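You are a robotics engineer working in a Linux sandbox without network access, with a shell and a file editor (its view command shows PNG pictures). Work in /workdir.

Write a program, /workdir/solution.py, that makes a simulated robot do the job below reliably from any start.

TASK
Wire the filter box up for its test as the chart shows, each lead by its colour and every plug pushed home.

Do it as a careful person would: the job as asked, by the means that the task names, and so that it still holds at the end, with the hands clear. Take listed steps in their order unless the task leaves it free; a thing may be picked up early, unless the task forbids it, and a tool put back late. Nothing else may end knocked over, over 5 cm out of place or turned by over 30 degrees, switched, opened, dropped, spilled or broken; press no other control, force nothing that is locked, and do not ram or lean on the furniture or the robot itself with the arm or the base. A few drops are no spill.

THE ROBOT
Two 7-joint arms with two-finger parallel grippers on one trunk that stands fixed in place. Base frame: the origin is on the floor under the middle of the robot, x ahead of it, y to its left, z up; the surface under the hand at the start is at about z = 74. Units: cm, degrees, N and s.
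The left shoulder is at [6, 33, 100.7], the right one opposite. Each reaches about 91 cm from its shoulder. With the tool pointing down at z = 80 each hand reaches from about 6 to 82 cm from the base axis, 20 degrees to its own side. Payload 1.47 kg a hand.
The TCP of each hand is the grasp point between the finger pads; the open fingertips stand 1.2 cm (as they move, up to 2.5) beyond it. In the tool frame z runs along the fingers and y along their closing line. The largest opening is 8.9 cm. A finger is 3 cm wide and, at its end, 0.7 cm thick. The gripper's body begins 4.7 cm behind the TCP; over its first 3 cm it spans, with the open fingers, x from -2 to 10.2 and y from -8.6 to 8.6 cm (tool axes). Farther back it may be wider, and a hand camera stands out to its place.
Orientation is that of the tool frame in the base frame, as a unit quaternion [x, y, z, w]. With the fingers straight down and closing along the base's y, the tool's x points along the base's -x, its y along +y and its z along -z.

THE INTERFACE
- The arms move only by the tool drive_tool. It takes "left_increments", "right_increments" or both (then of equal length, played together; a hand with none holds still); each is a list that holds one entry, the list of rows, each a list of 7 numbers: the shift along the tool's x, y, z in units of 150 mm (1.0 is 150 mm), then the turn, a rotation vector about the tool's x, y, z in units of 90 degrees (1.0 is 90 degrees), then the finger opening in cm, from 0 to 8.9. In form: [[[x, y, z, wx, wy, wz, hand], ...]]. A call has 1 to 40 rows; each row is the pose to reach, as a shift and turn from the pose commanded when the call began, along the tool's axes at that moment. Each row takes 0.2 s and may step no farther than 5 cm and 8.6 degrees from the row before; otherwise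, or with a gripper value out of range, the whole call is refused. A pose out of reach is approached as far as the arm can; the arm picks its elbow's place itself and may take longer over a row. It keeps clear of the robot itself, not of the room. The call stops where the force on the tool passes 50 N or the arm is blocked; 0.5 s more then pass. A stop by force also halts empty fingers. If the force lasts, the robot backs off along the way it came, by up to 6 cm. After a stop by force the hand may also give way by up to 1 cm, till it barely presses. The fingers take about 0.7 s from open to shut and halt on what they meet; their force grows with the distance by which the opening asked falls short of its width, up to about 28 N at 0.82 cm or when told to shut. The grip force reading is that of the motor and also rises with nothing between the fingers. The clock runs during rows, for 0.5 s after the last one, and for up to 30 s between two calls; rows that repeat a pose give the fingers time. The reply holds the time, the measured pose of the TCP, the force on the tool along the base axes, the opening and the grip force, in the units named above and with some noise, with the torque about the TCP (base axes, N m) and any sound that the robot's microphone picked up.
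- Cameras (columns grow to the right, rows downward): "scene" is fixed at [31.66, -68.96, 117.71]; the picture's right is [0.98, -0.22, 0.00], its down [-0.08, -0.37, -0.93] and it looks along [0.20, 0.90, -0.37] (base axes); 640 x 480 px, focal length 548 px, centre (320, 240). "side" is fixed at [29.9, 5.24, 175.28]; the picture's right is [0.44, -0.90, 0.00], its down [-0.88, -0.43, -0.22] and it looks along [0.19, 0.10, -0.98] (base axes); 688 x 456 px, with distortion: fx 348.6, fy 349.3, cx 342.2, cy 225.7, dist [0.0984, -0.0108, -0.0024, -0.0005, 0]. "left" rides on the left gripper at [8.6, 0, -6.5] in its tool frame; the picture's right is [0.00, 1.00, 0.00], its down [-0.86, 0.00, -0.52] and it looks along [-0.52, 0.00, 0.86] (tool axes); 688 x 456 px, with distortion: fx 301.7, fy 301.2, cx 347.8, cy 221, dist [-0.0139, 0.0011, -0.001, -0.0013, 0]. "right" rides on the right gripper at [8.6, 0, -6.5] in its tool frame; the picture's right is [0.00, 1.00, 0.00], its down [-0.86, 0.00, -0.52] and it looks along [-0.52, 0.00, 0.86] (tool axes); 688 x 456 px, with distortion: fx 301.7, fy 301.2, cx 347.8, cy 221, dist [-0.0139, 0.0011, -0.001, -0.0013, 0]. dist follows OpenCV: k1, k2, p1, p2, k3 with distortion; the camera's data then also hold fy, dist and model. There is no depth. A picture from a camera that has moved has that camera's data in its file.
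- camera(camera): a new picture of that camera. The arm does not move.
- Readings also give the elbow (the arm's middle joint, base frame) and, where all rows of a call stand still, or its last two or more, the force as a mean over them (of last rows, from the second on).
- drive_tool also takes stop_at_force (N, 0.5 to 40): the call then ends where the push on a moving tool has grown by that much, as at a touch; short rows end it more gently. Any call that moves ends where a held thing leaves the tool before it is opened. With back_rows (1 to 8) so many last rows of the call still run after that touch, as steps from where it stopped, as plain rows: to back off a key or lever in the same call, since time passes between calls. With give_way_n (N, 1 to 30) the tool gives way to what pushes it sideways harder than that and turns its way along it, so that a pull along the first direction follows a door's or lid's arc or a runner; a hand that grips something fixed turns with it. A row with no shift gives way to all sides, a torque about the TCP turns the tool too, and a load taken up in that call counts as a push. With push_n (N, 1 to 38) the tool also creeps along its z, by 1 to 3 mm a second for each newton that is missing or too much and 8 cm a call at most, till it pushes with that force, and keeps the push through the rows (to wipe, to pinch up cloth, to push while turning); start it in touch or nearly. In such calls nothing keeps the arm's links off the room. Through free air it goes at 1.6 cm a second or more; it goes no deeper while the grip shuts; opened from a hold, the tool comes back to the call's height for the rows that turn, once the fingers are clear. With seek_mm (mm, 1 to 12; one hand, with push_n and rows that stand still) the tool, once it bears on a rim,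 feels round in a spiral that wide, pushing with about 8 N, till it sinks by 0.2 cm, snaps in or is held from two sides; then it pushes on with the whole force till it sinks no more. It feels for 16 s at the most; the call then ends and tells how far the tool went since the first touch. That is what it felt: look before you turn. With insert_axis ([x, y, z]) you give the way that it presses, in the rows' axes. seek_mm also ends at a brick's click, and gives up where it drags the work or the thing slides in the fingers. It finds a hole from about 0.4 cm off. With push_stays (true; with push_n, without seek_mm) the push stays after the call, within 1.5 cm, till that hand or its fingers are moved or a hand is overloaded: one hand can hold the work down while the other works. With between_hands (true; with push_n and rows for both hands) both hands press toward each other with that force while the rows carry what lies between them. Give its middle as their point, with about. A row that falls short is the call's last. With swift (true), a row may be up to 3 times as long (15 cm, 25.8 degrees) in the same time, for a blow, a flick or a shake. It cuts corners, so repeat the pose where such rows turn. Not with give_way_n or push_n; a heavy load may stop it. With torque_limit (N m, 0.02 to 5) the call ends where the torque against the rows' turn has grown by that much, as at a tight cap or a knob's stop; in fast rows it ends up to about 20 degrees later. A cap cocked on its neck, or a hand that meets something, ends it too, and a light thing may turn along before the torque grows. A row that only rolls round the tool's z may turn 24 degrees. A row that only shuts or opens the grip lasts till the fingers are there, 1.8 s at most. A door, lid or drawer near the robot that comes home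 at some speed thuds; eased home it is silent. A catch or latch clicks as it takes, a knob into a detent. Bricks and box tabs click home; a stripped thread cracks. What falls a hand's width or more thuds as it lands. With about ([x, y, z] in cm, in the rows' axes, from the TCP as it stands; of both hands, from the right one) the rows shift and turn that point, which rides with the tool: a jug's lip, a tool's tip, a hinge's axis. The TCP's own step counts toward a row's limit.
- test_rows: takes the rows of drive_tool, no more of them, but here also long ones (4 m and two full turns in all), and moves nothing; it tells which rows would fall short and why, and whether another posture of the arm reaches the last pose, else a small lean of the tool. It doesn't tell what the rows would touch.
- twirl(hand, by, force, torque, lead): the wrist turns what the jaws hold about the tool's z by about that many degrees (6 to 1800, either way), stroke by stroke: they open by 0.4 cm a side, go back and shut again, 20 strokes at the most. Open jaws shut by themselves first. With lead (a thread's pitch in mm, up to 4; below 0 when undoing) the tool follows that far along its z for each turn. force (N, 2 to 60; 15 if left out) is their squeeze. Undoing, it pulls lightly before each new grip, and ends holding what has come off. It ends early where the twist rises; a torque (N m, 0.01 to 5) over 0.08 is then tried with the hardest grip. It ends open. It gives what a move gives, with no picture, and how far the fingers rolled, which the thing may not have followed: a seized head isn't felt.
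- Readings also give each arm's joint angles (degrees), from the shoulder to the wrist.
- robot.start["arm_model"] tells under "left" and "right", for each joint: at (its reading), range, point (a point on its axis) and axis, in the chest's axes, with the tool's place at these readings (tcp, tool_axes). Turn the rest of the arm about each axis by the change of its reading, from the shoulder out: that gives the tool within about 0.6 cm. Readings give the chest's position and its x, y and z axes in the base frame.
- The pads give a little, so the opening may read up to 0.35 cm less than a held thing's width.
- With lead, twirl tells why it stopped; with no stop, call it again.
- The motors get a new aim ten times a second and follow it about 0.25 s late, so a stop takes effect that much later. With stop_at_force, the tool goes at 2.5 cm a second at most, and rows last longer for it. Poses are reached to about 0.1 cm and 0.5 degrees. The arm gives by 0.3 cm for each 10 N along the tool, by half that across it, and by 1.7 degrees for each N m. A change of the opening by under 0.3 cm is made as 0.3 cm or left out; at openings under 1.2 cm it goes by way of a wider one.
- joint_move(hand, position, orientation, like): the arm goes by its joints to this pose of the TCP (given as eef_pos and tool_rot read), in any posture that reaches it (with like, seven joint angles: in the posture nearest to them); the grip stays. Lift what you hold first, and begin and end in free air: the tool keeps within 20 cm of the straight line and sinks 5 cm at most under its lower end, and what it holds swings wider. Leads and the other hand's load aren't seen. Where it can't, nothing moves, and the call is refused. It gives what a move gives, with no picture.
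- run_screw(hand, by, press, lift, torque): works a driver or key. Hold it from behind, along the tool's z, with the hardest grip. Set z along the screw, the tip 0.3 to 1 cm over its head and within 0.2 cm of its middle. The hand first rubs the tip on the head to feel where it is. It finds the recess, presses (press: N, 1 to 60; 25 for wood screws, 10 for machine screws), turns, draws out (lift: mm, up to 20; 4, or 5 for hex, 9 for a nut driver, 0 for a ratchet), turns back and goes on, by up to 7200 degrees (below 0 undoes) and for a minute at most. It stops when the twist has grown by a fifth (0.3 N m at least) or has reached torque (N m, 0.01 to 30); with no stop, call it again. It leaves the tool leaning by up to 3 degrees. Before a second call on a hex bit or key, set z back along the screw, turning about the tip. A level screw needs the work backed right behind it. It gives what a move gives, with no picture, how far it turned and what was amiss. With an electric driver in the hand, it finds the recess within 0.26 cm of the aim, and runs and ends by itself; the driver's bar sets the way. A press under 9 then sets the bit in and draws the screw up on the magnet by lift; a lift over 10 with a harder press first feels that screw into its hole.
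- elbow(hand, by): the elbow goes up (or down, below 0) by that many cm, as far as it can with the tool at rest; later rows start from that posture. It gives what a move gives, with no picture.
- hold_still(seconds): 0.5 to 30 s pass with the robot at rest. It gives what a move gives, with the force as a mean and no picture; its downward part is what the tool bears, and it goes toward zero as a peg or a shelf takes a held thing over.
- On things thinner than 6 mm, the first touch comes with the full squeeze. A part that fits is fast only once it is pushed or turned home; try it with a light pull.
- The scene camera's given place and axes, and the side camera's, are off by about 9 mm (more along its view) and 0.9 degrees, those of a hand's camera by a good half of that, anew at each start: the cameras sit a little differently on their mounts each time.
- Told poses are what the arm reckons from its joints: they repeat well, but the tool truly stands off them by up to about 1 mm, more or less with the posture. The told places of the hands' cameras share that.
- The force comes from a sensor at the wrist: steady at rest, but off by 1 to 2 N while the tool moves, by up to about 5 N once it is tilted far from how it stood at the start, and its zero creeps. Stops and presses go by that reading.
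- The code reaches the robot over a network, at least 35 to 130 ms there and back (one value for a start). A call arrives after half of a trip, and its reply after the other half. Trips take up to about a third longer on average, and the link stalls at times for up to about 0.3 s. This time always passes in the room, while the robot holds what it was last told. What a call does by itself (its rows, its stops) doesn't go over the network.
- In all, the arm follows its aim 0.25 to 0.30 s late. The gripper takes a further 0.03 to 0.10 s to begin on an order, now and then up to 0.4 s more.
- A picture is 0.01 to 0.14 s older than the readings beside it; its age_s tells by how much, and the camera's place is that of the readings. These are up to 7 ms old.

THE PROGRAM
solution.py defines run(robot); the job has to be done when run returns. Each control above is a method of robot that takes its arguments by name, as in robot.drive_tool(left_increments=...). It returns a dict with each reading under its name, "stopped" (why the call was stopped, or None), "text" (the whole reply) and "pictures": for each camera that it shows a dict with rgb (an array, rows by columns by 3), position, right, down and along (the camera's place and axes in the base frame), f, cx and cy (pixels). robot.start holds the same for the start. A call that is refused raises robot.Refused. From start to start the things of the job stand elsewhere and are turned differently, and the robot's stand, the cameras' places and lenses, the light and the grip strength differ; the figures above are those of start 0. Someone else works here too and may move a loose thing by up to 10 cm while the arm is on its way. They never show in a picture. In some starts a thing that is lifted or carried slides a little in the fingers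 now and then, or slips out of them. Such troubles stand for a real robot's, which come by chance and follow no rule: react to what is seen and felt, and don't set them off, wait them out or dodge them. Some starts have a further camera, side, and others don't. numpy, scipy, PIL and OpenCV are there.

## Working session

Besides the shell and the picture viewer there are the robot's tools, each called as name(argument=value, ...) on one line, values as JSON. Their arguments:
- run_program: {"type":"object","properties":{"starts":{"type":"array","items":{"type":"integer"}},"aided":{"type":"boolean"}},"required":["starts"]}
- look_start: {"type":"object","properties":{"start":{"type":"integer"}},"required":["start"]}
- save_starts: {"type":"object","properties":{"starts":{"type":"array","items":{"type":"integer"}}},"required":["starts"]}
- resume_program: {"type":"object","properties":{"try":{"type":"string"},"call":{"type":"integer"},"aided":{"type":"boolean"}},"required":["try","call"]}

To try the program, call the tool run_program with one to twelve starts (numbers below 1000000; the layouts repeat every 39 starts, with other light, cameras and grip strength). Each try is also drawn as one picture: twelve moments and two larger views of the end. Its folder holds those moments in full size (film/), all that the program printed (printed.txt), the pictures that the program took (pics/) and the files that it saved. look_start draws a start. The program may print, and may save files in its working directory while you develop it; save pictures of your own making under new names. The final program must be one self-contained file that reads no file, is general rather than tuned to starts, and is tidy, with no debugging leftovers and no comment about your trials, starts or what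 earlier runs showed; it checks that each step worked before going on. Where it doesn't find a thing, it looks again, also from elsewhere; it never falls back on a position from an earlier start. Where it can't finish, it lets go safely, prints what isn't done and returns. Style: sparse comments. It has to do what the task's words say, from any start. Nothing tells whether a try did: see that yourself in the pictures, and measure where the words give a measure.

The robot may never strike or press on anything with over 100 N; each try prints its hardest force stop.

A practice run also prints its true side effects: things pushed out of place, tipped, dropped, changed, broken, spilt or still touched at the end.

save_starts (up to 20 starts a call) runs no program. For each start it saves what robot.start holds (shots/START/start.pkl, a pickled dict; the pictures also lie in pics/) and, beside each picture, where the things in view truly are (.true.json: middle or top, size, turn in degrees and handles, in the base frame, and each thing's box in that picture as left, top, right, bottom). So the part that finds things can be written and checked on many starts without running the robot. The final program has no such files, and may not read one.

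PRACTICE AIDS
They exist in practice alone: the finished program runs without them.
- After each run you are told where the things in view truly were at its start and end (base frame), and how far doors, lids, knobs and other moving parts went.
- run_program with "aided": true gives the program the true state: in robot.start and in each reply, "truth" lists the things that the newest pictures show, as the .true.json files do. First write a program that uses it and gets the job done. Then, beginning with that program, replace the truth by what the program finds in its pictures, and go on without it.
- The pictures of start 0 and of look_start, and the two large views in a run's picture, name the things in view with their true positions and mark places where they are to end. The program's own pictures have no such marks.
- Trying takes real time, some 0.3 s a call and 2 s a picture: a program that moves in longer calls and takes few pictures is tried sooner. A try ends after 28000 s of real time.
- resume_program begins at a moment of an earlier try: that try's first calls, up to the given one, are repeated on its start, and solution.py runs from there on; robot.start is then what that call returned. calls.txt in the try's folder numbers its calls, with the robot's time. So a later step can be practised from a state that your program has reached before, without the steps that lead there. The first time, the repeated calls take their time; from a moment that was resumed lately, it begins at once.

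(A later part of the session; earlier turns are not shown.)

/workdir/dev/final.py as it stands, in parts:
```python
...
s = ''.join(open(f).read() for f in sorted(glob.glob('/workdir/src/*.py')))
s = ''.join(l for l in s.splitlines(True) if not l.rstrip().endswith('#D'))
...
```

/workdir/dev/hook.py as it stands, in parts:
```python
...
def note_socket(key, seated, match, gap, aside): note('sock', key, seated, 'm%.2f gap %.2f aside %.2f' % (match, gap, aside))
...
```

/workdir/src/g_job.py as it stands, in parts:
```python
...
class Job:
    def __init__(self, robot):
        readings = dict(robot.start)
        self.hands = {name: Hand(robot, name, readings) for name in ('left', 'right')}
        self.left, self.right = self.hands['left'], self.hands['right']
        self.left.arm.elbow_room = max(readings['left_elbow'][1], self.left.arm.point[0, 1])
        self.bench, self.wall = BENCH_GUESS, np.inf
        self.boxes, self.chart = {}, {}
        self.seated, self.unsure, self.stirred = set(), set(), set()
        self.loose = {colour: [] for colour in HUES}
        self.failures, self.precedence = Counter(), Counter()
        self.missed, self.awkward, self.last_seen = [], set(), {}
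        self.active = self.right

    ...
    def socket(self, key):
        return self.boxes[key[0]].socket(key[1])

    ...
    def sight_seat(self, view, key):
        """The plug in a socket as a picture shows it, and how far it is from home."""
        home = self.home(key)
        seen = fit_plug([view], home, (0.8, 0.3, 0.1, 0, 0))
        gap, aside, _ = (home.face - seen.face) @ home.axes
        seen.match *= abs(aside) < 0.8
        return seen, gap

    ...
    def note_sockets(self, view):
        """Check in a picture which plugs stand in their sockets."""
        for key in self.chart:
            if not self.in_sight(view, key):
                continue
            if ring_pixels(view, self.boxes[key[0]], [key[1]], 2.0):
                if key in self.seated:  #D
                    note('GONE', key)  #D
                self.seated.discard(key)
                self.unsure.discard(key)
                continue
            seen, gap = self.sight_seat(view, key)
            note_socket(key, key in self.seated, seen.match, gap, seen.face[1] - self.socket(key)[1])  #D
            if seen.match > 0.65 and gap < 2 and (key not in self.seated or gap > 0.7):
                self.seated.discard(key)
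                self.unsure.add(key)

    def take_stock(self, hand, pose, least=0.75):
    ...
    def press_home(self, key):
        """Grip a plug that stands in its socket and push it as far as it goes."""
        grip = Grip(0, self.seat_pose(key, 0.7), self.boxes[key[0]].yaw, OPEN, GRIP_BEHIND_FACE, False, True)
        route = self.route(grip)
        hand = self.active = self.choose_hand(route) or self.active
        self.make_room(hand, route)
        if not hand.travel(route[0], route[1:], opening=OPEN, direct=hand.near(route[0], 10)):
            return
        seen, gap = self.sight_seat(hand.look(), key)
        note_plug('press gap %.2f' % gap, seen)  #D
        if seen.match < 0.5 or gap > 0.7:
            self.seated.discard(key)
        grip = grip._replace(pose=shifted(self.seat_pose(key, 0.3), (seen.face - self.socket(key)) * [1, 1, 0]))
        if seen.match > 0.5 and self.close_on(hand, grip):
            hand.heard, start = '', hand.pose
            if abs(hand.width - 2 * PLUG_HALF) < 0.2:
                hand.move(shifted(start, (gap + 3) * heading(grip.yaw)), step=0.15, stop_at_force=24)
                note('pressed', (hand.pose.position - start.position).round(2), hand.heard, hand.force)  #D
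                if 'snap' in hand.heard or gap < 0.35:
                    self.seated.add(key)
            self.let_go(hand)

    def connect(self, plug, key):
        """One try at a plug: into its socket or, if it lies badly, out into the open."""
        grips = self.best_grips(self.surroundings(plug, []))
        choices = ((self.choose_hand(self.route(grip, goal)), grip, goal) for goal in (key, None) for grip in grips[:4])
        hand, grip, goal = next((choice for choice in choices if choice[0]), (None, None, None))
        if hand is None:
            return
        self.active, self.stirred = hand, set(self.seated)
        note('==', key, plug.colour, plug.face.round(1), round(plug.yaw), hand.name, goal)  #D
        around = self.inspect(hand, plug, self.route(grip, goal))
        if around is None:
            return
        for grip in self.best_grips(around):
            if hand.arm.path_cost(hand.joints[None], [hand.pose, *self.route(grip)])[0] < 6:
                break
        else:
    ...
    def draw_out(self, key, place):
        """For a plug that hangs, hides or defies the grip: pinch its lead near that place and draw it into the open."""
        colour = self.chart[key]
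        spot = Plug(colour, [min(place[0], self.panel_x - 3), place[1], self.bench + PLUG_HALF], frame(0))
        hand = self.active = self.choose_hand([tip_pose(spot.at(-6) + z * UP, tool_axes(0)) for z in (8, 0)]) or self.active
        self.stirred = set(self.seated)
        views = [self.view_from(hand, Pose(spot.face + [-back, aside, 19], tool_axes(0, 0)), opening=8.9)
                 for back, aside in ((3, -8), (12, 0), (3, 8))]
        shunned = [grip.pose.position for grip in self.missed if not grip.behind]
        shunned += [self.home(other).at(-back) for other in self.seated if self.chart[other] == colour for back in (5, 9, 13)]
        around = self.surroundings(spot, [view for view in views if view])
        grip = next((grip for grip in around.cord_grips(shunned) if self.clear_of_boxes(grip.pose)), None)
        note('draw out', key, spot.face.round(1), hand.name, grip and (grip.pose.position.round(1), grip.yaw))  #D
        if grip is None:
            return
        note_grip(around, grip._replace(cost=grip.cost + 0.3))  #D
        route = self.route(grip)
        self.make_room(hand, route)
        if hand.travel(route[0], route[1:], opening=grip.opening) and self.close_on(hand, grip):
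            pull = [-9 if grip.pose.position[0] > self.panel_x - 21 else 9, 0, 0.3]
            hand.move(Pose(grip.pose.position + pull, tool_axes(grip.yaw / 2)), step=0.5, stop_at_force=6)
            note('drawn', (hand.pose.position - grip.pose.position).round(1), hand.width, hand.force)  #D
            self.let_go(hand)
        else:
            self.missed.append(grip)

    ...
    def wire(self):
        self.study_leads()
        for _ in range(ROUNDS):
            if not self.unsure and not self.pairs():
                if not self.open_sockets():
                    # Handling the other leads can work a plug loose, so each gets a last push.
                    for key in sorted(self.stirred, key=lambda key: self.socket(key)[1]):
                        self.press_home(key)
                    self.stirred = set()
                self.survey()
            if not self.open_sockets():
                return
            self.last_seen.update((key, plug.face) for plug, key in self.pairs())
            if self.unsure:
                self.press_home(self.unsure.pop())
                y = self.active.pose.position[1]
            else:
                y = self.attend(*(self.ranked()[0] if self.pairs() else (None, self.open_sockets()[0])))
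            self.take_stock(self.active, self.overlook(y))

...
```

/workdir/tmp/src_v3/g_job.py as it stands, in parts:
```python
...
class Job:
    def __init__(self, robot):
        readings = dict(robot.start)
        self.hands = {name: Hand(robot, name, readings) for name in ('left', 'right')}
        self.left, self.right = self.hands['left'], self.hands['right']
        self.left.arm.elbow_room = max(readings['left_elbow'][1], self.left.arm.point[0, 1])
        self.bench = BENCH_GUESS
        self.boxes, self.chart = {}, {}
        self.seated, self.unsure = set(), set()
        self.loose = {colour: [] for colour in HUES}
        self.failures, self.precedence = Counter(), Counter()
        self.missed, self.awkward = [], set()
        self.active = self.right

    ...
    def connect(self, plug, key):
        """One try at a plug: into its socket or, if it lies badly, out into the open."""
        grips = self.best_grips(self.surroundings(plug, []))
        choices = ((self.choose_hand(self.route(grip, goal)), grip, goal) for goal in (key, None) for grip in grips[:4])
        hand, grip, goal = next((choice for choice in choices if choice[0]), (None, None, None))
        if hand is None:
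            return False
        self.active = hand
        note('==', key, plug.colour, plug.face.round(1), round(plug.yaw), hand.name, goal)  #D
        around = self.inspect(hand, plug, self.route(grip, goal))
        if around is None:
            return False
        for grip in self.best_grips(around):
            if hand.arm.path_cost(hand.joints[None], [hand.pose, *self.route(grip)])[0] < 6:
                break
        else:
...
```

```bash
cd /workdir; cat src/a_head.py src/e_arm.py
```

```text
"""Wire the filter box for its test, as the chart on the bench shows. Units: cm, degrees, N."""
import itertools
from collections import Counter, namedtuple

import cv2
import numpy as np
from scipy.ndimage import gaussian_filter1d
from scipy.optimize import least_squares
from scipy.sparse import csr_matrix
from scipy.sparse.csgraph import dijkstra
from scipy.spatial.transform import Rotation

# Sockets are given by their offset to the left of the panel's middle; shades are of panel, ring and hole.
Kind = namedtuple('Kind', 'width height sockets shades')
KINDS = {
    'supply': Kind(8, 8.5, {'9V': 0.0}, (0.55, 0.38, 0.12)),
    'filter': Kind(15, 7.5, {'9V': 4.8, 'OUT': 0.0, 'IN': -4.8}, (0.08, 0.42, 0.12)),
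    'scope': Kind(19, 13.5, {'CH A': 5.6, 'CH B': 0.0, 'TRIG': -5.6}, (0.45, 0.38, 0.10)),
    'generator': Kind(16, 9.5, {'OUT': 4.0, 'SYNC': -3.0}, (0.18, 0.42, 0.10)),
}
HUES = {'red': 3, 'yellow': 48, 'green': 133, 'blue': 222}
BENCH_GUESS = 74.0
BOX_DEPTH = 12.0
SOCKET_HEIGHT = 4.2
RING_RADIUS = 0.85
PLUG_HALF = 0.7
UP = np.array([0.0, 0.0, 1.0])


def heading(yaw):
    return np.array([np.cos(np.radians(yaw)), np.sin(np.radians(yaw)), 0.0])


def frame(yaw, pitch=0.0, roll=0.0):
    """Axes with x along the heading, raised by pitch."""
    return Rotation.from_euler('ZYX', [yaw, -pitch, roll], degrees=True).as_matrix()


def wrap(angle):
    return (angle + 180.0) % 360.0 - 180.0


def pin_length(colour):
    return 1.0 if colour == 'red' else 1.4


# ---------------------------------------------------------------- arms

Pose = namedtuple('Pose', 'position axes')
FINGER_REACH = 2.45
TILT = 15.0
TRAVEL_HEIGHT = 22.0


class Trouble(Exception):
    pass


def tool_axes(yaw, tilt=TILT, roll=0.0):
    """Fingers down and closing across the heading, their tips swung forward by tilt."""
    return frame(yaw, tilt, roll) * [-1, 1, -1]


def tip_pose(tip, axes):
    return Pose(tip - FINGER_REACH * axes[:, 2], axes)


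def shifted(pose, by):
    return Pose(pose.position + by, pose.axes)


def raised(pose, z):
    return shifted(pose, max(z - pose.position[2], 0) * UP)


def between(poses, step, turn):
    """The poses after the first, joined by short straight steps."""
    steps = []
    for a, b in zip(poses, poses[1:]):
        twist = Rotation.from_matrix(a.axes.T @ b.axes).as_rotvec()
        count = int(max(np.linalg.norm(b.position - a.position) / step, np.degrees(np.linalg.norm(twist)) / turn)) + 1
        for share in np.arange(1, count + 1) / count:
            steps.append(Pose(a.position + share * (b.position - a.position),
                              a.axes @ Rotation.from_rotvec(share * twist).as_matrix()))
    return steps


class Arm:
    """Predicts, for many postures at once, how an arm follows a path with the least joint motion."""

    def __init__(self, model, chest, chest_axes, side):
        self.zero, self.limits = np.array(model['at']), np.array(model['range']).T
        self.axis = np.array(model['axis']) @ chest_axes
        self.axis /= np.linalg.norm(self.axis, axis=1, keepdims=True)
        self.point = np.array(model['point']) @ chest_axes + chest
        self.tool = Pose(np.array(model['tcp']) @ chest_axes + chest, (np.array(model['tool_axes']) @ chest_axes).T)
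        self.side = side
        self.elbow_room = np.inf

    def forward(self, joints):
        turn, shift = np.tile(np.eye(3), (len(joints), 1, 1)), np.zeros((len(joints), 3))
        axes, points = [], []
        for axis, point, angle in zip(self.axis, self.point, np.radians(joints - self.zero).T):
            axes.append(turn @ axis)
            points.append(turn @ point + shift)
            turn = turn @ Rotation.from_rotvec(angle[:, None] * axis).as_matrix()
            shift = points[-1] - turn @ point
        return turn @ self.tool.position + shift, turn @ self.tool.axes, np.stack(axes, 1), np.stack(points, 1)

    def approach(self, joints, pose, rounds, limited=True):
        for k in range(rounds + 1):
            position, turn, axes, points = self.forward(joints)
            miss = np.c_[(pose.position - position) / 100,
                         Rotation.from_matrix(pose.axes @ turn.transpose(0, 2, 1)).as_rotvec()]
            if k == rounds:
                return joints, np.linalg.norm(miss * [100, 100, 100, 20, 20, 20], axis=1), points[:, 3]
            slopes = np.concatenate([np.cross(axes, position[:, None] - points) / 100, axes], 2)
            for _ in range(2):
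                change = np.degrees(slopes @ np.linalg.solve(slopes.transpose(0, 2, 1) @ slopes + 1e-5 * np.eye(6),
                                                             miss[..., None]))[..., 0]
                if limited:
                    slopes = slopes * (np.clip(joints + change, *self.limits) == joints + change)[..., None]
            joints = joints + change * np.minimum(1, 25 / (np.abs(change).max(1, keepdims=True) + 1e-9))
            if limited:
                joints = np.clip(joints, *self.limits)

    def strain(self, joints, elbow):
        """Zero for an easy posture; grows near joint limits and with the elbow low, far in or near the wall."""
        margin = np.minimum(joints - self.limits[0], self.limits[1] - joints).min(1)
        out = self.side * elbow[:, 1]
        return (np.maximum(15 - margin, 0) / 7 + np.maximum(out - self.elbow_room, 0) * 2
                + np.maximum(out - self.elbow_room + 5, 0) / 8 + np.maximum(14 - out, 0) / 3 + np.maximum(self.point[0, 2] + 18 - elbow[:, 2], 0) / 4)

    def path_cost(self, joints, poses):
        cost = np.zeros(len(joints))
        for pose in between(poses, 5.0, 12.0):
            joints, miss, elbow = self.approach(joints, pose, 3)
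            cost = np.maximum(cost, self.strain(joints, elbow) + 100 * (miss > 0.3))
        return cost

    def clear_steps(self, joints, poses, slack):
        """How many of the poses the arm can surely pass with its elbow no more than slack beyond its room."""
        joints = start = joints[None]
        limit = max(self.elbow_room + slack, self.side * self.forward(joints)[3][0, 3, 1])
        for count, pose in enumerate(poses if limit < np.inf else ()):
            joints, _, elbow = self.approach(joints, pose, 2)
            doubt = max(np.abs(joints - start).max() / 3 - 3, 0) if count else 0
            if self.side * elbow[0, 1] + doubt > limit:
                return count
        return len(poses)

    def postures(self, joints, pose):
        seeds = joints + np.arange(-150, 151, 10)[:, None] * np.array([1, 0, -0.8, 0, 0, 0, 0])
        found, miss, _ = self.approach(seeds, pose, 18, limited=False)
        found[:, ::2] = wrap(found[:, ::2])
        usable = (miss < 0.1) & np.all(np.clip(found, *self.limits) == found, 1) & (np.abs(found[:, 4]) < 100)
        return found[usable & (np.abs(found[:, 0]) < 115)]

    def best_posture(self, joints, poses):
        """The cost of a path from its best first posture, and that posture."""
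        options = self.postures(joints, poses[0])
        if not len(options):
            return np.inf, None
        costs = self.path_cost(options, poses[:1] + poses) + np.abs(options - joints).max(1) / 600
        for share in (0.25, 0.5, 0.75):
            elbow = self.forward(joints + share * (options - joints))[3][:, 3]
            room = max(self.elbow_room, self.side * self.forward(joints[None])[3][0, 3, 1])
            costs += np.maximum(self.side * elbow[:, 1] - room, 0)
        return costs.min(), options[costs.argmin()]


class Hand:
    def __init__(self, robot, name, readings):
        self.robot, self.name, self.readings = robot, name, readings
        self.side = 1 if name == 'left' else -1
        self.arm = Arm(robot.start['arm_model'][name], np.array(readings['chest position']),
                       np.array(readings['chest axes']), self.side)
        self.opening = min(self.width, 8.9)
        self.mount, self.white = np.zeros(6), None
        self.high = BENCH_GUESS + TRAVEL_HEIGHT
        self.heard = ''

    @property
    def pose(self):
        return Pose(np.array(self.readings[self.name + '_eef_pos'], float),
                    Rotation.from_quat(self.readings[self.name + '_tool_rot']).as_matrix())

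    @property
    def joints(self):
        return np.array(self.readings[self.name + '_joint angles'], float)

    @property
    def force(self):
        return np.array(self.readings[self.name + '_ft_force'], float)

    @property
    def width(self):
        return float(self.readings[self.name + '_grip_width'])

    def fingers(self):
        inner = self.width / 2 - 0.1
        return [block(*self.pose, (-1.6, 1.6), (side * inner, side * (inner + thick)), heights)
                for side in (-1, 1) for thick, heights in ((1.5, (-1.4, 2.55)), (2.6, (-2.6, -1.2)), (4.0, (-4.5, -2.6)))]

    def look(self):
        return View(self.robot.camera(camera=self.name)['pictures'][self.name], self.mount, self.white, self.fingers())

    def take(self, reply):
        self.readings.update(reply)
        self.heard += ' '.join(line for line in reply['text'].splitlines() if line.startswith('heard'))
        trace(self, reply)  #D
        return reply['stopped']

    def rows(self, poses):
        now = self.pose
        return [[*((pose.position - now.position) @ now.axes / 15).tolist(),
                 *(Rotation.from_matrix(now.axes.T @ pose.axes).as_rotvec(degrees=True) / 90).tolist(),
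                 self.opening] for pose in poses]

    def drive(self, rows, **options):
        return self.take(self.robot.drive_tool(**{self.name + '_increments': [rows]}, **options))

    def stay(self, count, opening=None, **options):
        self.opening = self.opening if opening is None else opening
        return self.drive([[0.0] * 6 + [self.opening]] * count, **options)

    def shut(self):
        """In two stages, so that the fingers meet a plug slowly."""
        first, self.opening = min(self.opening, 2 * PLUG_HALF + 0.2), 0.0
        self.drive([[0.0] * 6 + [opening] for opening in (first, 0.0, 0.0, 0.0)])

    def move(self, *poses, step=4.0, opening=None, **options):
        """Go through the poses in straight lines; tells whether the last was reached."""
        self.opening = self.opening if opening is None else opening
        steps = between([self.pose, *poses], step, 7.0)
        while steps:
            count = self.arm.clear_steps(self.joints, steps[:38], 1.0)
            if not count:
                note('swing', self.readings[self.name + '_elbow'], self.arm.elbow_room, self.joints)  #D
                self.take(self.robot.elbow(hand=self.name, by=25))
                count = self.arm.clear_steps(self.joints, steps[:38], 2.0)
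                note('swung', self.readings[self.name + '_elbow'], count, len(steps))  #D
            if not count or self.drive(self.rows(steps[:count]), **options) or not self.near(steps[count - 1], 0.6):
                return False
            steps = steps[count:]
        return True

    def near(self, pose, within):
        now = self.pose
        return (np.linalg.norm(now.position - pose.position) < within
                and Rotation.from_matrix(now.axes.T @ pose.axes).magnitude() < within / 10)

    def cost(self, poses):
        return self.arm.best_posture(self.joints, [raised(poses[0], self.high), *poses])[0]

    def travel(self, pose, then=(), opening=None, direct=False):
        """Go to a pose, over the top unless direct, in a posture that also suits the poses to follow."""
        lift, over = raised(self.pose, self.high), raised(pose, self.high)
        route = [pose] if direct else [lift, over, pose]
        as_it_is = self.arm.path_cost(self.joints[None], [self.pose, *route, *then])[0]
        if as_it_is > 0.8:
            cost, posture = self.arm.best_posture(self.joints, [over, pose, *then])
            note('travel', self.name, pose.position.round(), 'as is %.1f best %.1f' % (as_it_is, cost), posture)  #D
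            if cost < as_it_is - 0.3:
                if not self.near(lift, 0.5):
                    self.move(lift, opening=opening)
                if self.pose.position[2] < self.high - 6:
                    return False
                try:
                    self.take(self.robot.joint_move(
                        hand=self.name, position=over.position.tolist(), like=posture.tolist(),
                        orientation=Rotation.from_matrix(over.axes).as_quat().tolist()))
                    route = [over, pose]
                except self.robot.Refused:
                    note('joint_move refused')  #D
                    if as_it_is > 4:
                        return False
            elif as_it_is > 6:
                return False
        return self.move(*route, opening=opening)
```

```bash
cd /workdir; grep -H "pressed" runs/0*/notes.txt | grep snap | cut -c1-160; echo; grep -h "press gap" runs/03[0-5]*/notes.txt | awk '{print $4}' | python -c "
import sys,numpy as np
a=np.array([float(x) for x in sys.stdin]); print(len(a), np.percentile(a,[0,5,25,50,75,95,99,100]))"; grep -h "pressed" runs/03[0-5]*/notes.txt | sed 's/.*pressed \[//; s/\].*//' | python -c "
import sys,numpy as np
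a=np.array([[float(v) for v in x.split()] for x in sys.stdin]); print(len(a), np.percentile(a[:,0],[0,5,25,50,75,95,99,100]), np.percentile(np.linalg.norm(a,axis=1),[50,75,95,99,100]))"; grep -H "pressed" runs/03[0-5]*/notes.txt | awk '{s=$0; sub(/.*pressed \[ */,"",s); split(s,a," "); if (a[1]+0>0.25) print}' | cut -c1-150; cat dev/faults.py
```

```text
341 [-0.5  -0.24 -0.13 -0.05  0.04  0.41  0.52  0.57]
341 [0.    0.01  0.03  0.04  0.05  0.11  0.236 0.63 ] [0.04472136 0.05744563 0.13       0.26081635 0.6685058 ]
runs/031_start1182/notes.txt:[387|53] pressed [ 0.26 -0.07 -0.04]  [4.2 1.3 0.3]
runs/031_start1203/notes.txt:[404|53] pressed [ 0.29  0.13 -0.06]  [2.7 1.8 0.4]
runs/034_start2021/notes.txt:[406|53] pressed [ 0.5   0.18 -0.05]  [-2.5  1.8  0.7]
runs/035_start2024/notes.txt:[405|53] pressed [ 0.63  0.22 -0.04]  [-1.3  1.6 -0.9]


# ---- injected faults (development only)
import random as _rnd
_F = {'carries': 0, 'connects': 0, 'grips': 0}
_carry0, _connect0, _close0, _run1 = Job.carry, Job.connect, Job.close_on, run
def _carry1(self, hand, pose):
    _F['carries'] += 1
    if _F['carries'] in _F['drop'] and hand.width > 0.7:
        level = self.bench + SOCKET_HEIGHT + 5
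        path = between([hand.pose, raised(hand.pose, level), raised(pose, level), pose], 1.5, 7.0)
        hand.move(*path[:_F['rng'].randint(3, len(path))], step=1.6, stop_at_force=7)
        hand.stay(4, opening=2.6); hand.stay(3, opening=0.0)
        note('FAULT drop', hand.pose.position, hand.width)
        return False
    return _carry0(self, hand, pose)
def _connect1(self, plug, key):
    _F['connects'] += 1; rng = _F['rng']
    if _F['connects'] == _F['plug']:
        by = rng.uniform(3, 10) * heading(rng.uniform(90, 270)); k = self.loose[plug.colour].index(plug)
        self.loose[plug.colour] = [Plug(p.colour, p.face + by, p.axes, p.match) for p in self.loose[plug.colour]]
        plug = self.loose[plug.colour][k]
        note('FAULT plug', by)
    if key[0] in ('supply', 'generator') and _F['box'] and not any(k[0] == key[0] for k in self.seated) and rng.random() < 0.6:
        _F['box'] = False; box = self.boxes[key[0]]
        by = rng.uniform(2, 8) * heading(rng.uniform(0, 100) * (-1 if key[0] == 'supply' else 1))
        box.front = box.front + by; box.yaw += rng.uniform(-10, 10)
        note('FAULT box', key[0], by)
    return _connect0(self, plug, key)
def _close1(self, hand, grip, side=None):
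    _F['grips'] += 1; rng = _F['rng']
    if _F['grips'] == _F['grip'] and side is not None:
        by = rng.uniform(1, 4) * heading(rng.uniform(70, 290)); grip = grip._replace(pose=shifted(grip.pose, by))
        note('FAULT grip', by)
    return _close0(self, hand, grip, side)
Job.carry, Job.connect, Job.close_on = _carry1, _connect1, _close1
def run(robot):
    rng = _F['rng'] = _rnd.Random(int(np.asarray(robot.start['pictures']['scene']['rgb'], float).sum()))
    _F.update(drop=rng.sample(range(1, 10), 2), plug=rng.randint(1, 9), grip=rng.randint(1, 9), box=True)
    _run1(robot)
```

```bash
cd /workdir; cp -r src tmp/src_v6; python - <<'E'
import re
p='src/g_job.py'; s=open(p).read()
def rep(a,b,n=1):
    global s
    assert s.count(a)==n,(a,s.count(a)); s=s.replace(a,b)
rep("self.seated, self.unsure, self.stirred = set(), set(), set()","self.seated, self.unsure = set(), set()")
rep("self.failures, self.precedence = Counter(), Counter()","self.failures, self.pushes, self.precedence = Counter(), Counter(), Counter()")
rep("""                self.unsure.discard(key)
                continue
            seen, gap = self.sight_seat(view, key)
            note_socket(key, key in self.seated, seen.match, gap, seen.face[1] - self.socket(key)[1])  #D
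            if seen.match > 0.65 and gap < 2 and (key not in self.seated or gap > 0.7):
                self.seated.discard(key)
                self.unsure.add(key)
""","""                self.unsure.discard(key)
            elif key not in self.seated:
                seen, gap = self.sight_seat(view, key)
                note_socket(key, key in self.seated, seen.match, gap, seen.face[1] - self.socket(key)[1])  #D
                if seen.match > 0.65 and gap < 2:
                    self.unsure.add(key)
""")
rep("""                if 'snap' in hand.heard or gap < 0.35:
""","""                # A small gap in the picture counts for less with each firm push that brings no snap.
                self.pushes[key] += 1
                if 'snap' in hand.heard or gap < 0.35 * min(self.pushes[key], 3):
""")
rep("self.active, self.stirred = hand, set(self.seated)","self.active = hand")
rep("        self.stirred = set(self.seated)\n","")
rep("""                    for key in sorted(self.stirred, key=lambda key: self.socket(key)[1]):
                        self.press_home(key)
                    self.stirred = set()
""","""                    for key in sorted(self.seated, key=lambda key: self.socket(key)[1]):
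                        self.press_home(key)
""")
open(p,'w').write(s)
E
grep -n stirred src/* dev/*.py; bash dev/build.sh; cat dev/build.sh; cat src/b_view.py src/c_box.py
```

```text
built
cd /workdir
if [ "$1" = final ]; then python dev/final.py; else cat src/*.py dev/hook.py $1 > solution.py; fi
python -m py_compile solution.py && echo built
# ---------------------------------------------------------------- pictures

class View:
    """A hand camera's picture; mount corrects its told place (shift and turn in the camera's axes)."""

    def __init__(self, picture, mount, white=None, fingers=()):
        self.rgb = np.asarray(picture['rgb'], np.float32)
        u, _, v = np.linalg.svd(np.array([picture[k] for k in ('right', 'down', 'along')], float).T)
        self.told = u @ v, np.array(picture['position'], float)
        self.focal = np.array([picture['f'], picture.get('fy', picture['f'])], float)
        self.centre = np.array([picture['cx'], picture['cy']], float)
        self.dist = np.array(picture.get('dist', np.zeros(5)), float)
        self.white = white
        self.masks = {}
        self.remount(mount)
        self.blind = self.covered(fingers)

    def remount(self, mount):
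        axes, place = self.told
        self.axes = axes @ Rotation.from_rotvec(mount[3:], degrees=True).as_matrix()
        self.place = place + axes @ mount[:3]

    def distort(self, x, y):
        k1, k2, p1, p2, k3 = self.dist
        r2 = np.minimum(x * x + y * y, 4.0)
        s = 1 + r2 * (k1 + r2 * (k2 + r2 * k3))
        return np.stack([x * s + 2 * p1 * x * y + p2 * (r2 + 2 * x * x),
                         y * s + 2 * p2 * x * y + p1 * (r2 + 2 * y * y)], -1)

    def project(self, points):
        local = (np.asarray(points, float) - self.place) @ self.axes
        depth = np.maximum(local[..., 2], 0.5)
        x, y = np.clip(local[..., 0] / depth, -9, 9), np.clip(local[..., 1] / depth, -9, 9)
        return self.distort(x, y) * self.focal + self.centre

    def ray(self, pixel):
        seen = (np.asarray(pixel, float) - self.centre) / self.focal
        ideal = seen - (self.distort(seen[..., 0], seen[..., 1]) - seen)
        return np.concatenate([ideal, np.ones_like(ideal[..., :1])], -1) @ self.axes.T

    def hit(self, pixel, z):
        ray = self.ray(pixel)
        return self.place + ray * (z - self.place[2]) / np.minimum(ray[..., 2:], -1e-3)

    def scale(self, points):
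        return self.focal[0] / np.linalg.norm(points - self.place, axis=-1)

    def shows(self, points, margin=6):
        pixel = self.project(points)
        return np.all((pixel > margin) & (pixel < np.array(self.rgb.shape[1::-1]) - margin), -1)

    def sees(self, points, margin=6):
        """Whether all the points are in the picture and clear of the fingers."""
        return self.shows(points, margin).all() and not self.sample(self.blind.astype(np.uint8), points[None]).any()

    def sample(self, image, points, outside=0):
        pixel = self.project(points).astype(np.float32)
        return cv2.remap(image, pixel[..., 0], pixel[..., 1], cv2.INTER_LINEAR, borderValue=(outside,) * 4)

    def outline(self, points):
        return cv2.convexHull(self.project(points).astype(np.float32))[:, 0]

    def covered(self, solids):
        mask = np.zeros(self.rgb.shape[:2], np.uint8)
        for points in solids:
            cv2.fillConvexPoly(mask, np.round(self.outline(points)).astype(np.int32), 1)
        return mask > 0

    def mask(self, colour):
        """How far each pixel has that colour, 0 to 1, passing one half at the true edge."""
        if not self.masks:
            image = cv2.GaussianBlur(self.rgb / self.white.astype(np.float32), (0, 0), 0.6)
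            hue, saturation, value = cv2.split(cv2.cvtColor(image, cv2.COLOR_RGB2HSV))
            for name, own in HUES.items():
                chroma = saturation * value * (np.abs(wrap(hue - own)) < 20)
                strong = chroma * (saturation > 0.33) * (np.abs(wrap(hue - own)) < 12) * (chroma > 0.07)
                peak = cv2.dilate(strong.astype(np.float32), np.ones((5, 5), np.uint8))
                share = np.where(peak > 0, chroma / np.maximum(peak, 1e-3), 0)
                self.masks[name] = np.clip(2 * share - 0.5, 0, 1).astype(np.float32)
            self.shade = value
        return self.masks[colour]

    def others(self, colour):
        if (colour, 'not') not in self.masks:
            rest = np.max([self.mask(name) for name in HUES if name != colour], 0)
            self.masks[colour, 'not'] = cv2.dilate(rest, np.ones((3, 3), np.uint8))
        return self.masks[colour, 'not']

    def leads(self, plugs, blue_box):
        """One layer for each colour, without those plugs; not a number where the picture cannot tell."""
        grown = (BODY + [1.5, 0, 0]) * [1.12, 1.25, 1.25] - [1.5, 0, 0]
        layers = [self.mask(colour) * ~self.covered([plug.part(grown) for plug in plugs if plug.colour == colour])
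                  for colour in HUES]
        layers = cv2.dilate(np.dstack(layers).astype(np.float32), np.ones((3, 3), np.uint8))
        layers[self.blind] = np.nan
        layers[self.covered([blue_box.corners(0.4)]), list(HUES).index('blue')] = np.nan
        return layers


def grid(centre, across, down, width, height, step):
    """Points on a rectangle in space, as rows by columns by 3."""
    columns, rows = (np.arange(-round(n / 2 / step), round(n / 2 / step) + 1) * step for n in (width, height))
    return centre + columns[None, :, None] * across + rows[:, None, None] * down


def block(centre, axes, xs, ys, zs):
    return centre + np.array(list(itertools.product(xs, ys, zs))) @ axes.T


def peak_offset(before, at, after):
    return 0.5 * (before - after) / min(before - 2 * at + after, -1e-9)


# ---------------------------------------------------------------- boxes and chart

class Box:
    """An instrument; front is the middle of its panel at socket height, yaw the way a plug goes in."""

    def __init__(self, name, front, yaw):
        self.name, self.kind, self.front, self.yaw = name, KINDS[name], np.array(front, float), yaw

    def socket(self, label):
        return self.front + self.kind.sockets[label] * heading(self.yaw + 90)

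    def corners(self, margin=0.0):
        half = self.kind.width / 2 + margin
        return block(self.front, frame(self.yaw), (-margin, BOX_DEPTH + margin), (-half, half),
                     (-SOCKET_HEIGHT, self.kind.height - SOCKET_HEIGHT + margin))

    def distance(self, points):
        half = np.array([BOX_DEPTH, self.kind.width, self.kind.height]) / 2
        local = (points - self.front) @ frame(self.yaw) - [half[0], 0, half[2] - SOCKET_HEIGHT]
        return np.linalg.norm(np.maximum(np.abs(local) - half, 0), axis=-1)


def find_rings(view, kind, centre, yaw, width, height, step=0.05, radius=1.05, least=0.6):
    """Socket rings in a window of a panel's plane, as (score, pixel), best first."""
    r = np.linalg.norm(grid(np.zeros(3), heading(0), UP, 2 * radius, 2 * radius, step), axis=-1)
    blur = max(0.06, 1.2 / view.scale(centre))
    panel, ring, hole = kind.shades
    template = (hole + (ring - hole) * np.clip((r - 0.25) / blur / 2 + 0.5, 0, 1)
                + (panel - ring) * np.clip((r - RING_RADIUS) / blur / 2 + 0.5, 0, 1))
    points = grid(centre, heading(yaw + 90), UP, width + 2 * radius, height + 2 * radius, step)
    image = view.sample(view.rgb[..., 0].copy(), points)
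    score = cv2.matchTemplate(image, template.astype(np.float32), cv2.TM_CCOEFF_NORMED)
    peaks = (score == cv2.dilate(score, np.ones((9, 9), np.uint8))) & (score > least)
    found, half = [], len(template) // 2
    for j, i in np.argwhere(peaks[1:-1, 1:-1]) + 1:
        point = points[j + half, i + half] + step * (peak_offset(*score[j, i - 1:i + 2]) * heading(yaw + 90)
                                                     + peak_offset(*score[j - 1:j + 2, i]) * UP)
        if view.shows(point, 12) and image[j:j + 2 * half, i:i + 2 * half].std() > 2:
            found.append((float(score[j, i]), view.project(point)))
    return sorted(found, key=lambda ring: -ring[0])


def rings_in_area(view, kind, centre, depth, width):
    """Rings anywhere in a patch of the level of the sockets, as (score, point), best first."""
    found = []
    for ahead in np.arange(-depth / 2, depth / 2 + 1, 3.0):
        middle = centre + ahead * heading(0)
        for score, pixel in find_rings(view, kind, middle, 0, width, 5.0, step=0.1):
            point = view.hit(pixel, centre[2])
            if abs(point[0] - middle[0]) < 2.2:
                found.append((score, point))
    kept = []
    for score, point in sorted(found, key=lambda ring: -ring[0]):
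        if all(np.linalg.norm(point - other) > 1.0 for _, other in kept):
            kept.append((score, point))
    return kept[:30]


def find_box(view, name, centre, depth, width, others, labels=None):
    """The box whose row of free sockets, all unless labels are given, shows best in the area, or None."""
    kind = KINDS[name]
    rings = [(score, point) for score, point in rings_in_area(view, kind, centre, depth, width)
             if all(box.distance(point + 2 * heading(0)) > 1.5 for box in others)]
    offsets = [kind.sockets[label] for label in labels or kind.sockets]
    if len(offsets) == 1:
        return next((Box(name, point - offsets[0] * heading(90), 0.0) for score, point in rings if score > 0.75), None)
    best, best_score = None, 0.72
    span = offsets[0] - offsets[-1]
    for (_, left), (_, right) in itertools.permutations(rings, 2):
        yaw = np.degrees(np.arctan2(right[0] - left[0], left[1] - right[1]))
        if abs(np.linalg.norm(left - right) / span - 1) > 0.1 or abs(yaw) > 30:
            continue
        places = [right + (left - right) * (offset - offsets[-1]) / span for offset in offsets]
        score = np.mean([max((s for s, p in rings if np.linalg.norm(p - place) < 0.6), default=0)
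                         for place in places])
        if score > best_score:
            best, best_score = Box(name, right - (left - right) * offsets[-1] / span, yaw), score
    return best


def ring_pixels(view, box, labels, window):
    pixels = {}
    for label in labels:
        found = find_rings(view, box.kind, box.socket(label), box.yaw, window, window, least=0.75)
        if found:
            pixels[label] = found[0][1]
    return pixels


def edge_strength(view, box, front, yaw, reach=0.3):
    """Sharpness of the panel's lower and upper edge, summed, for each height off their expected place."""
    strengths = []
    for height in (-SOCKET_HEIGHT, box.kind.height - SOCKET_HEIGHT):
        points = grid(front + height * UP, 4 * heading(yaw + 90), UP, (box.kind.width - 1) / 4, 2 * reach, 0.04)
        image = view.sample(view.rgb, points)
        slope = (image[2:] - image[:-2]) * view.shows(points).all(0)[None, :, None]
        strengths.append(np.abs(slope.mean(1)).sum(-1))
    return strengths


def panel_yaw(view, box, point, offset, span):
    """Yaw of the panel through a socket at that offset, from its lower and upper edge."""
    yaws = box.yaw + np.arange(-span, span + 0.1, 0.75)
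    scores = np.array([sum(s.max() for s in edge_strength(view, box, point - offset * heading(yaw + 90), yaw))
                       for yaw in yaws])
    weights = np.maximum(scores - 0.85 * scores.max(), 0) * (np.abs(yaws - yaws[scores.argmax()]) < 4)
    return float(yaws @ weights / weights.sum()) if weights.any() else box.yaw


def measure_box(view, box, labels, window=3.0):
    """Update a box from those of its free sockets that show near their last place; returns their labels."""
    points = {label: view.hit(pixel, box.front[2]) for label, pixel in ring_pixels(view, box, labels, window).items()}
    if not points:
        return []
    offsets = np.array([box.kind.sockets[label] for label in points])
    seen = np.array(list(points.values()))
    if len(seen) > 1:
        side = (offsets - offsets.mean()) @ seen / np.sum((offsets - offsets.mean()) ** 2)
        if abs(np.linalg.norm(side) - 1) > 0.05:
            return []
        box.yaw = np.degrees(np.arctan2(-side[0], side[1]))
    else:
        box.yaw = panel_yaw(view, box, seen[0], offsets[0], 21)
    box.front = seen.mean(0) - offsets.mean() * heading(box.yaw + 90)
    return list(points)


def calibrate(sightings, boxes, mounts):
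    """Fit camera mounts, box poses and the height of the sockets to (hand, view, box, label, pixel) sightings."""
    hands, names = list(mounts), list(boxes)
    start = np.r_[np.ravel([mounts[hand] for hand in hands]),
                  np.ravel([[*boxes[name].front[:2], boxes[name].yaw] for name in names]), boxes[names[0]].front[2]]

    def errors(x):
        for k, hand in enumerate(hands):
            mounts[hand] = x[6 * k:6 * k + 6].copy()
        for k, name in enumerate(names):
            pose = x[6 * len(hands) + 3 * k:][:3]
            boxes[name].front, boxes[name].yaw = np.array([pose[0], pose[1], x[-1]]), pose[2]
        for hand, view in {(s[0], s[1]) for s in sightings}:
            view.remount(mounts[hand])
        misses = [view.project(boxes[name].socket(label)) - pixel for _, view, name, label, pixel in sightings]
        return np.r_[np.ravel(misses), 0.4 * x[:6 * len(hands)], 0.01 * (x - start)]

    best = least_squares(errors, start, loss='soft_l1', f_scale=0.4, max_nfev=40).x
    return np.linalg.norm(errors(best)[:2 * len(sightings)].reshape(-1, 2), axis=1)


def read_chart(view, boxes):
    """Which two sockets each colour joins. The chart draws the sockets in a row, spaced as they stand."""
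    sockets = sorted((box.socket(label)[1], (name, label)) for name, box in boxes.items() for label in box.kind.sockets)
    masks = {colour: np.pad(view.mask(colour) > 0.5, ((0, 0), (1, 1))).astype(int) for colour in HUES}
    count, votes = 2 * len(HUES), Counter()
    for row in range(len(view.rgb)):
        lines = sorted(((a + b - 1) / 2, colour) for colour, mask in masks.items()
                       for a, b in np.flatnonzero(np.diff(mask[row])).reshape(-1, 2) if 1 < b - a < 12)
        for first in range(len(lines) - count + 1):
            columns, colours = zip(*lines[first:first + count])
            if set(Counter(colours).values()) != {2}:
                continue
            rays = view.ray([(column, row) for column in columns])
            drawn = rays[:, 1] / rays[:, 0]
            order = np.argsort(drawn)
            fits = []
            for used in itertools.combinations(sockets, count):
                stand = [y for y, _ in used]
                miss = np.polyval(np.polyfit(drawn[order], stand, 1), drawn[order]) - stand
                fits.append((np.sqrt(np.mean(miss ** 2)), [name for _, name in used]))
            fits.sort()
            if fits[0][0] < min(1.3, 0.8 * fits[1][0]) and np.all(rays[:, 2] / rays[:, 0] > -0.8):
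                votes[tuple(zip(fits[0][1], np.array(colours)[order].tolist()))] += 1
    ranked = votes.most_common(2) + [(None, 0)] * 2
    return dict(ranked[0][0]) if ranked[0][1] >= max(4, 3 * ranked[1][1]) else None
```

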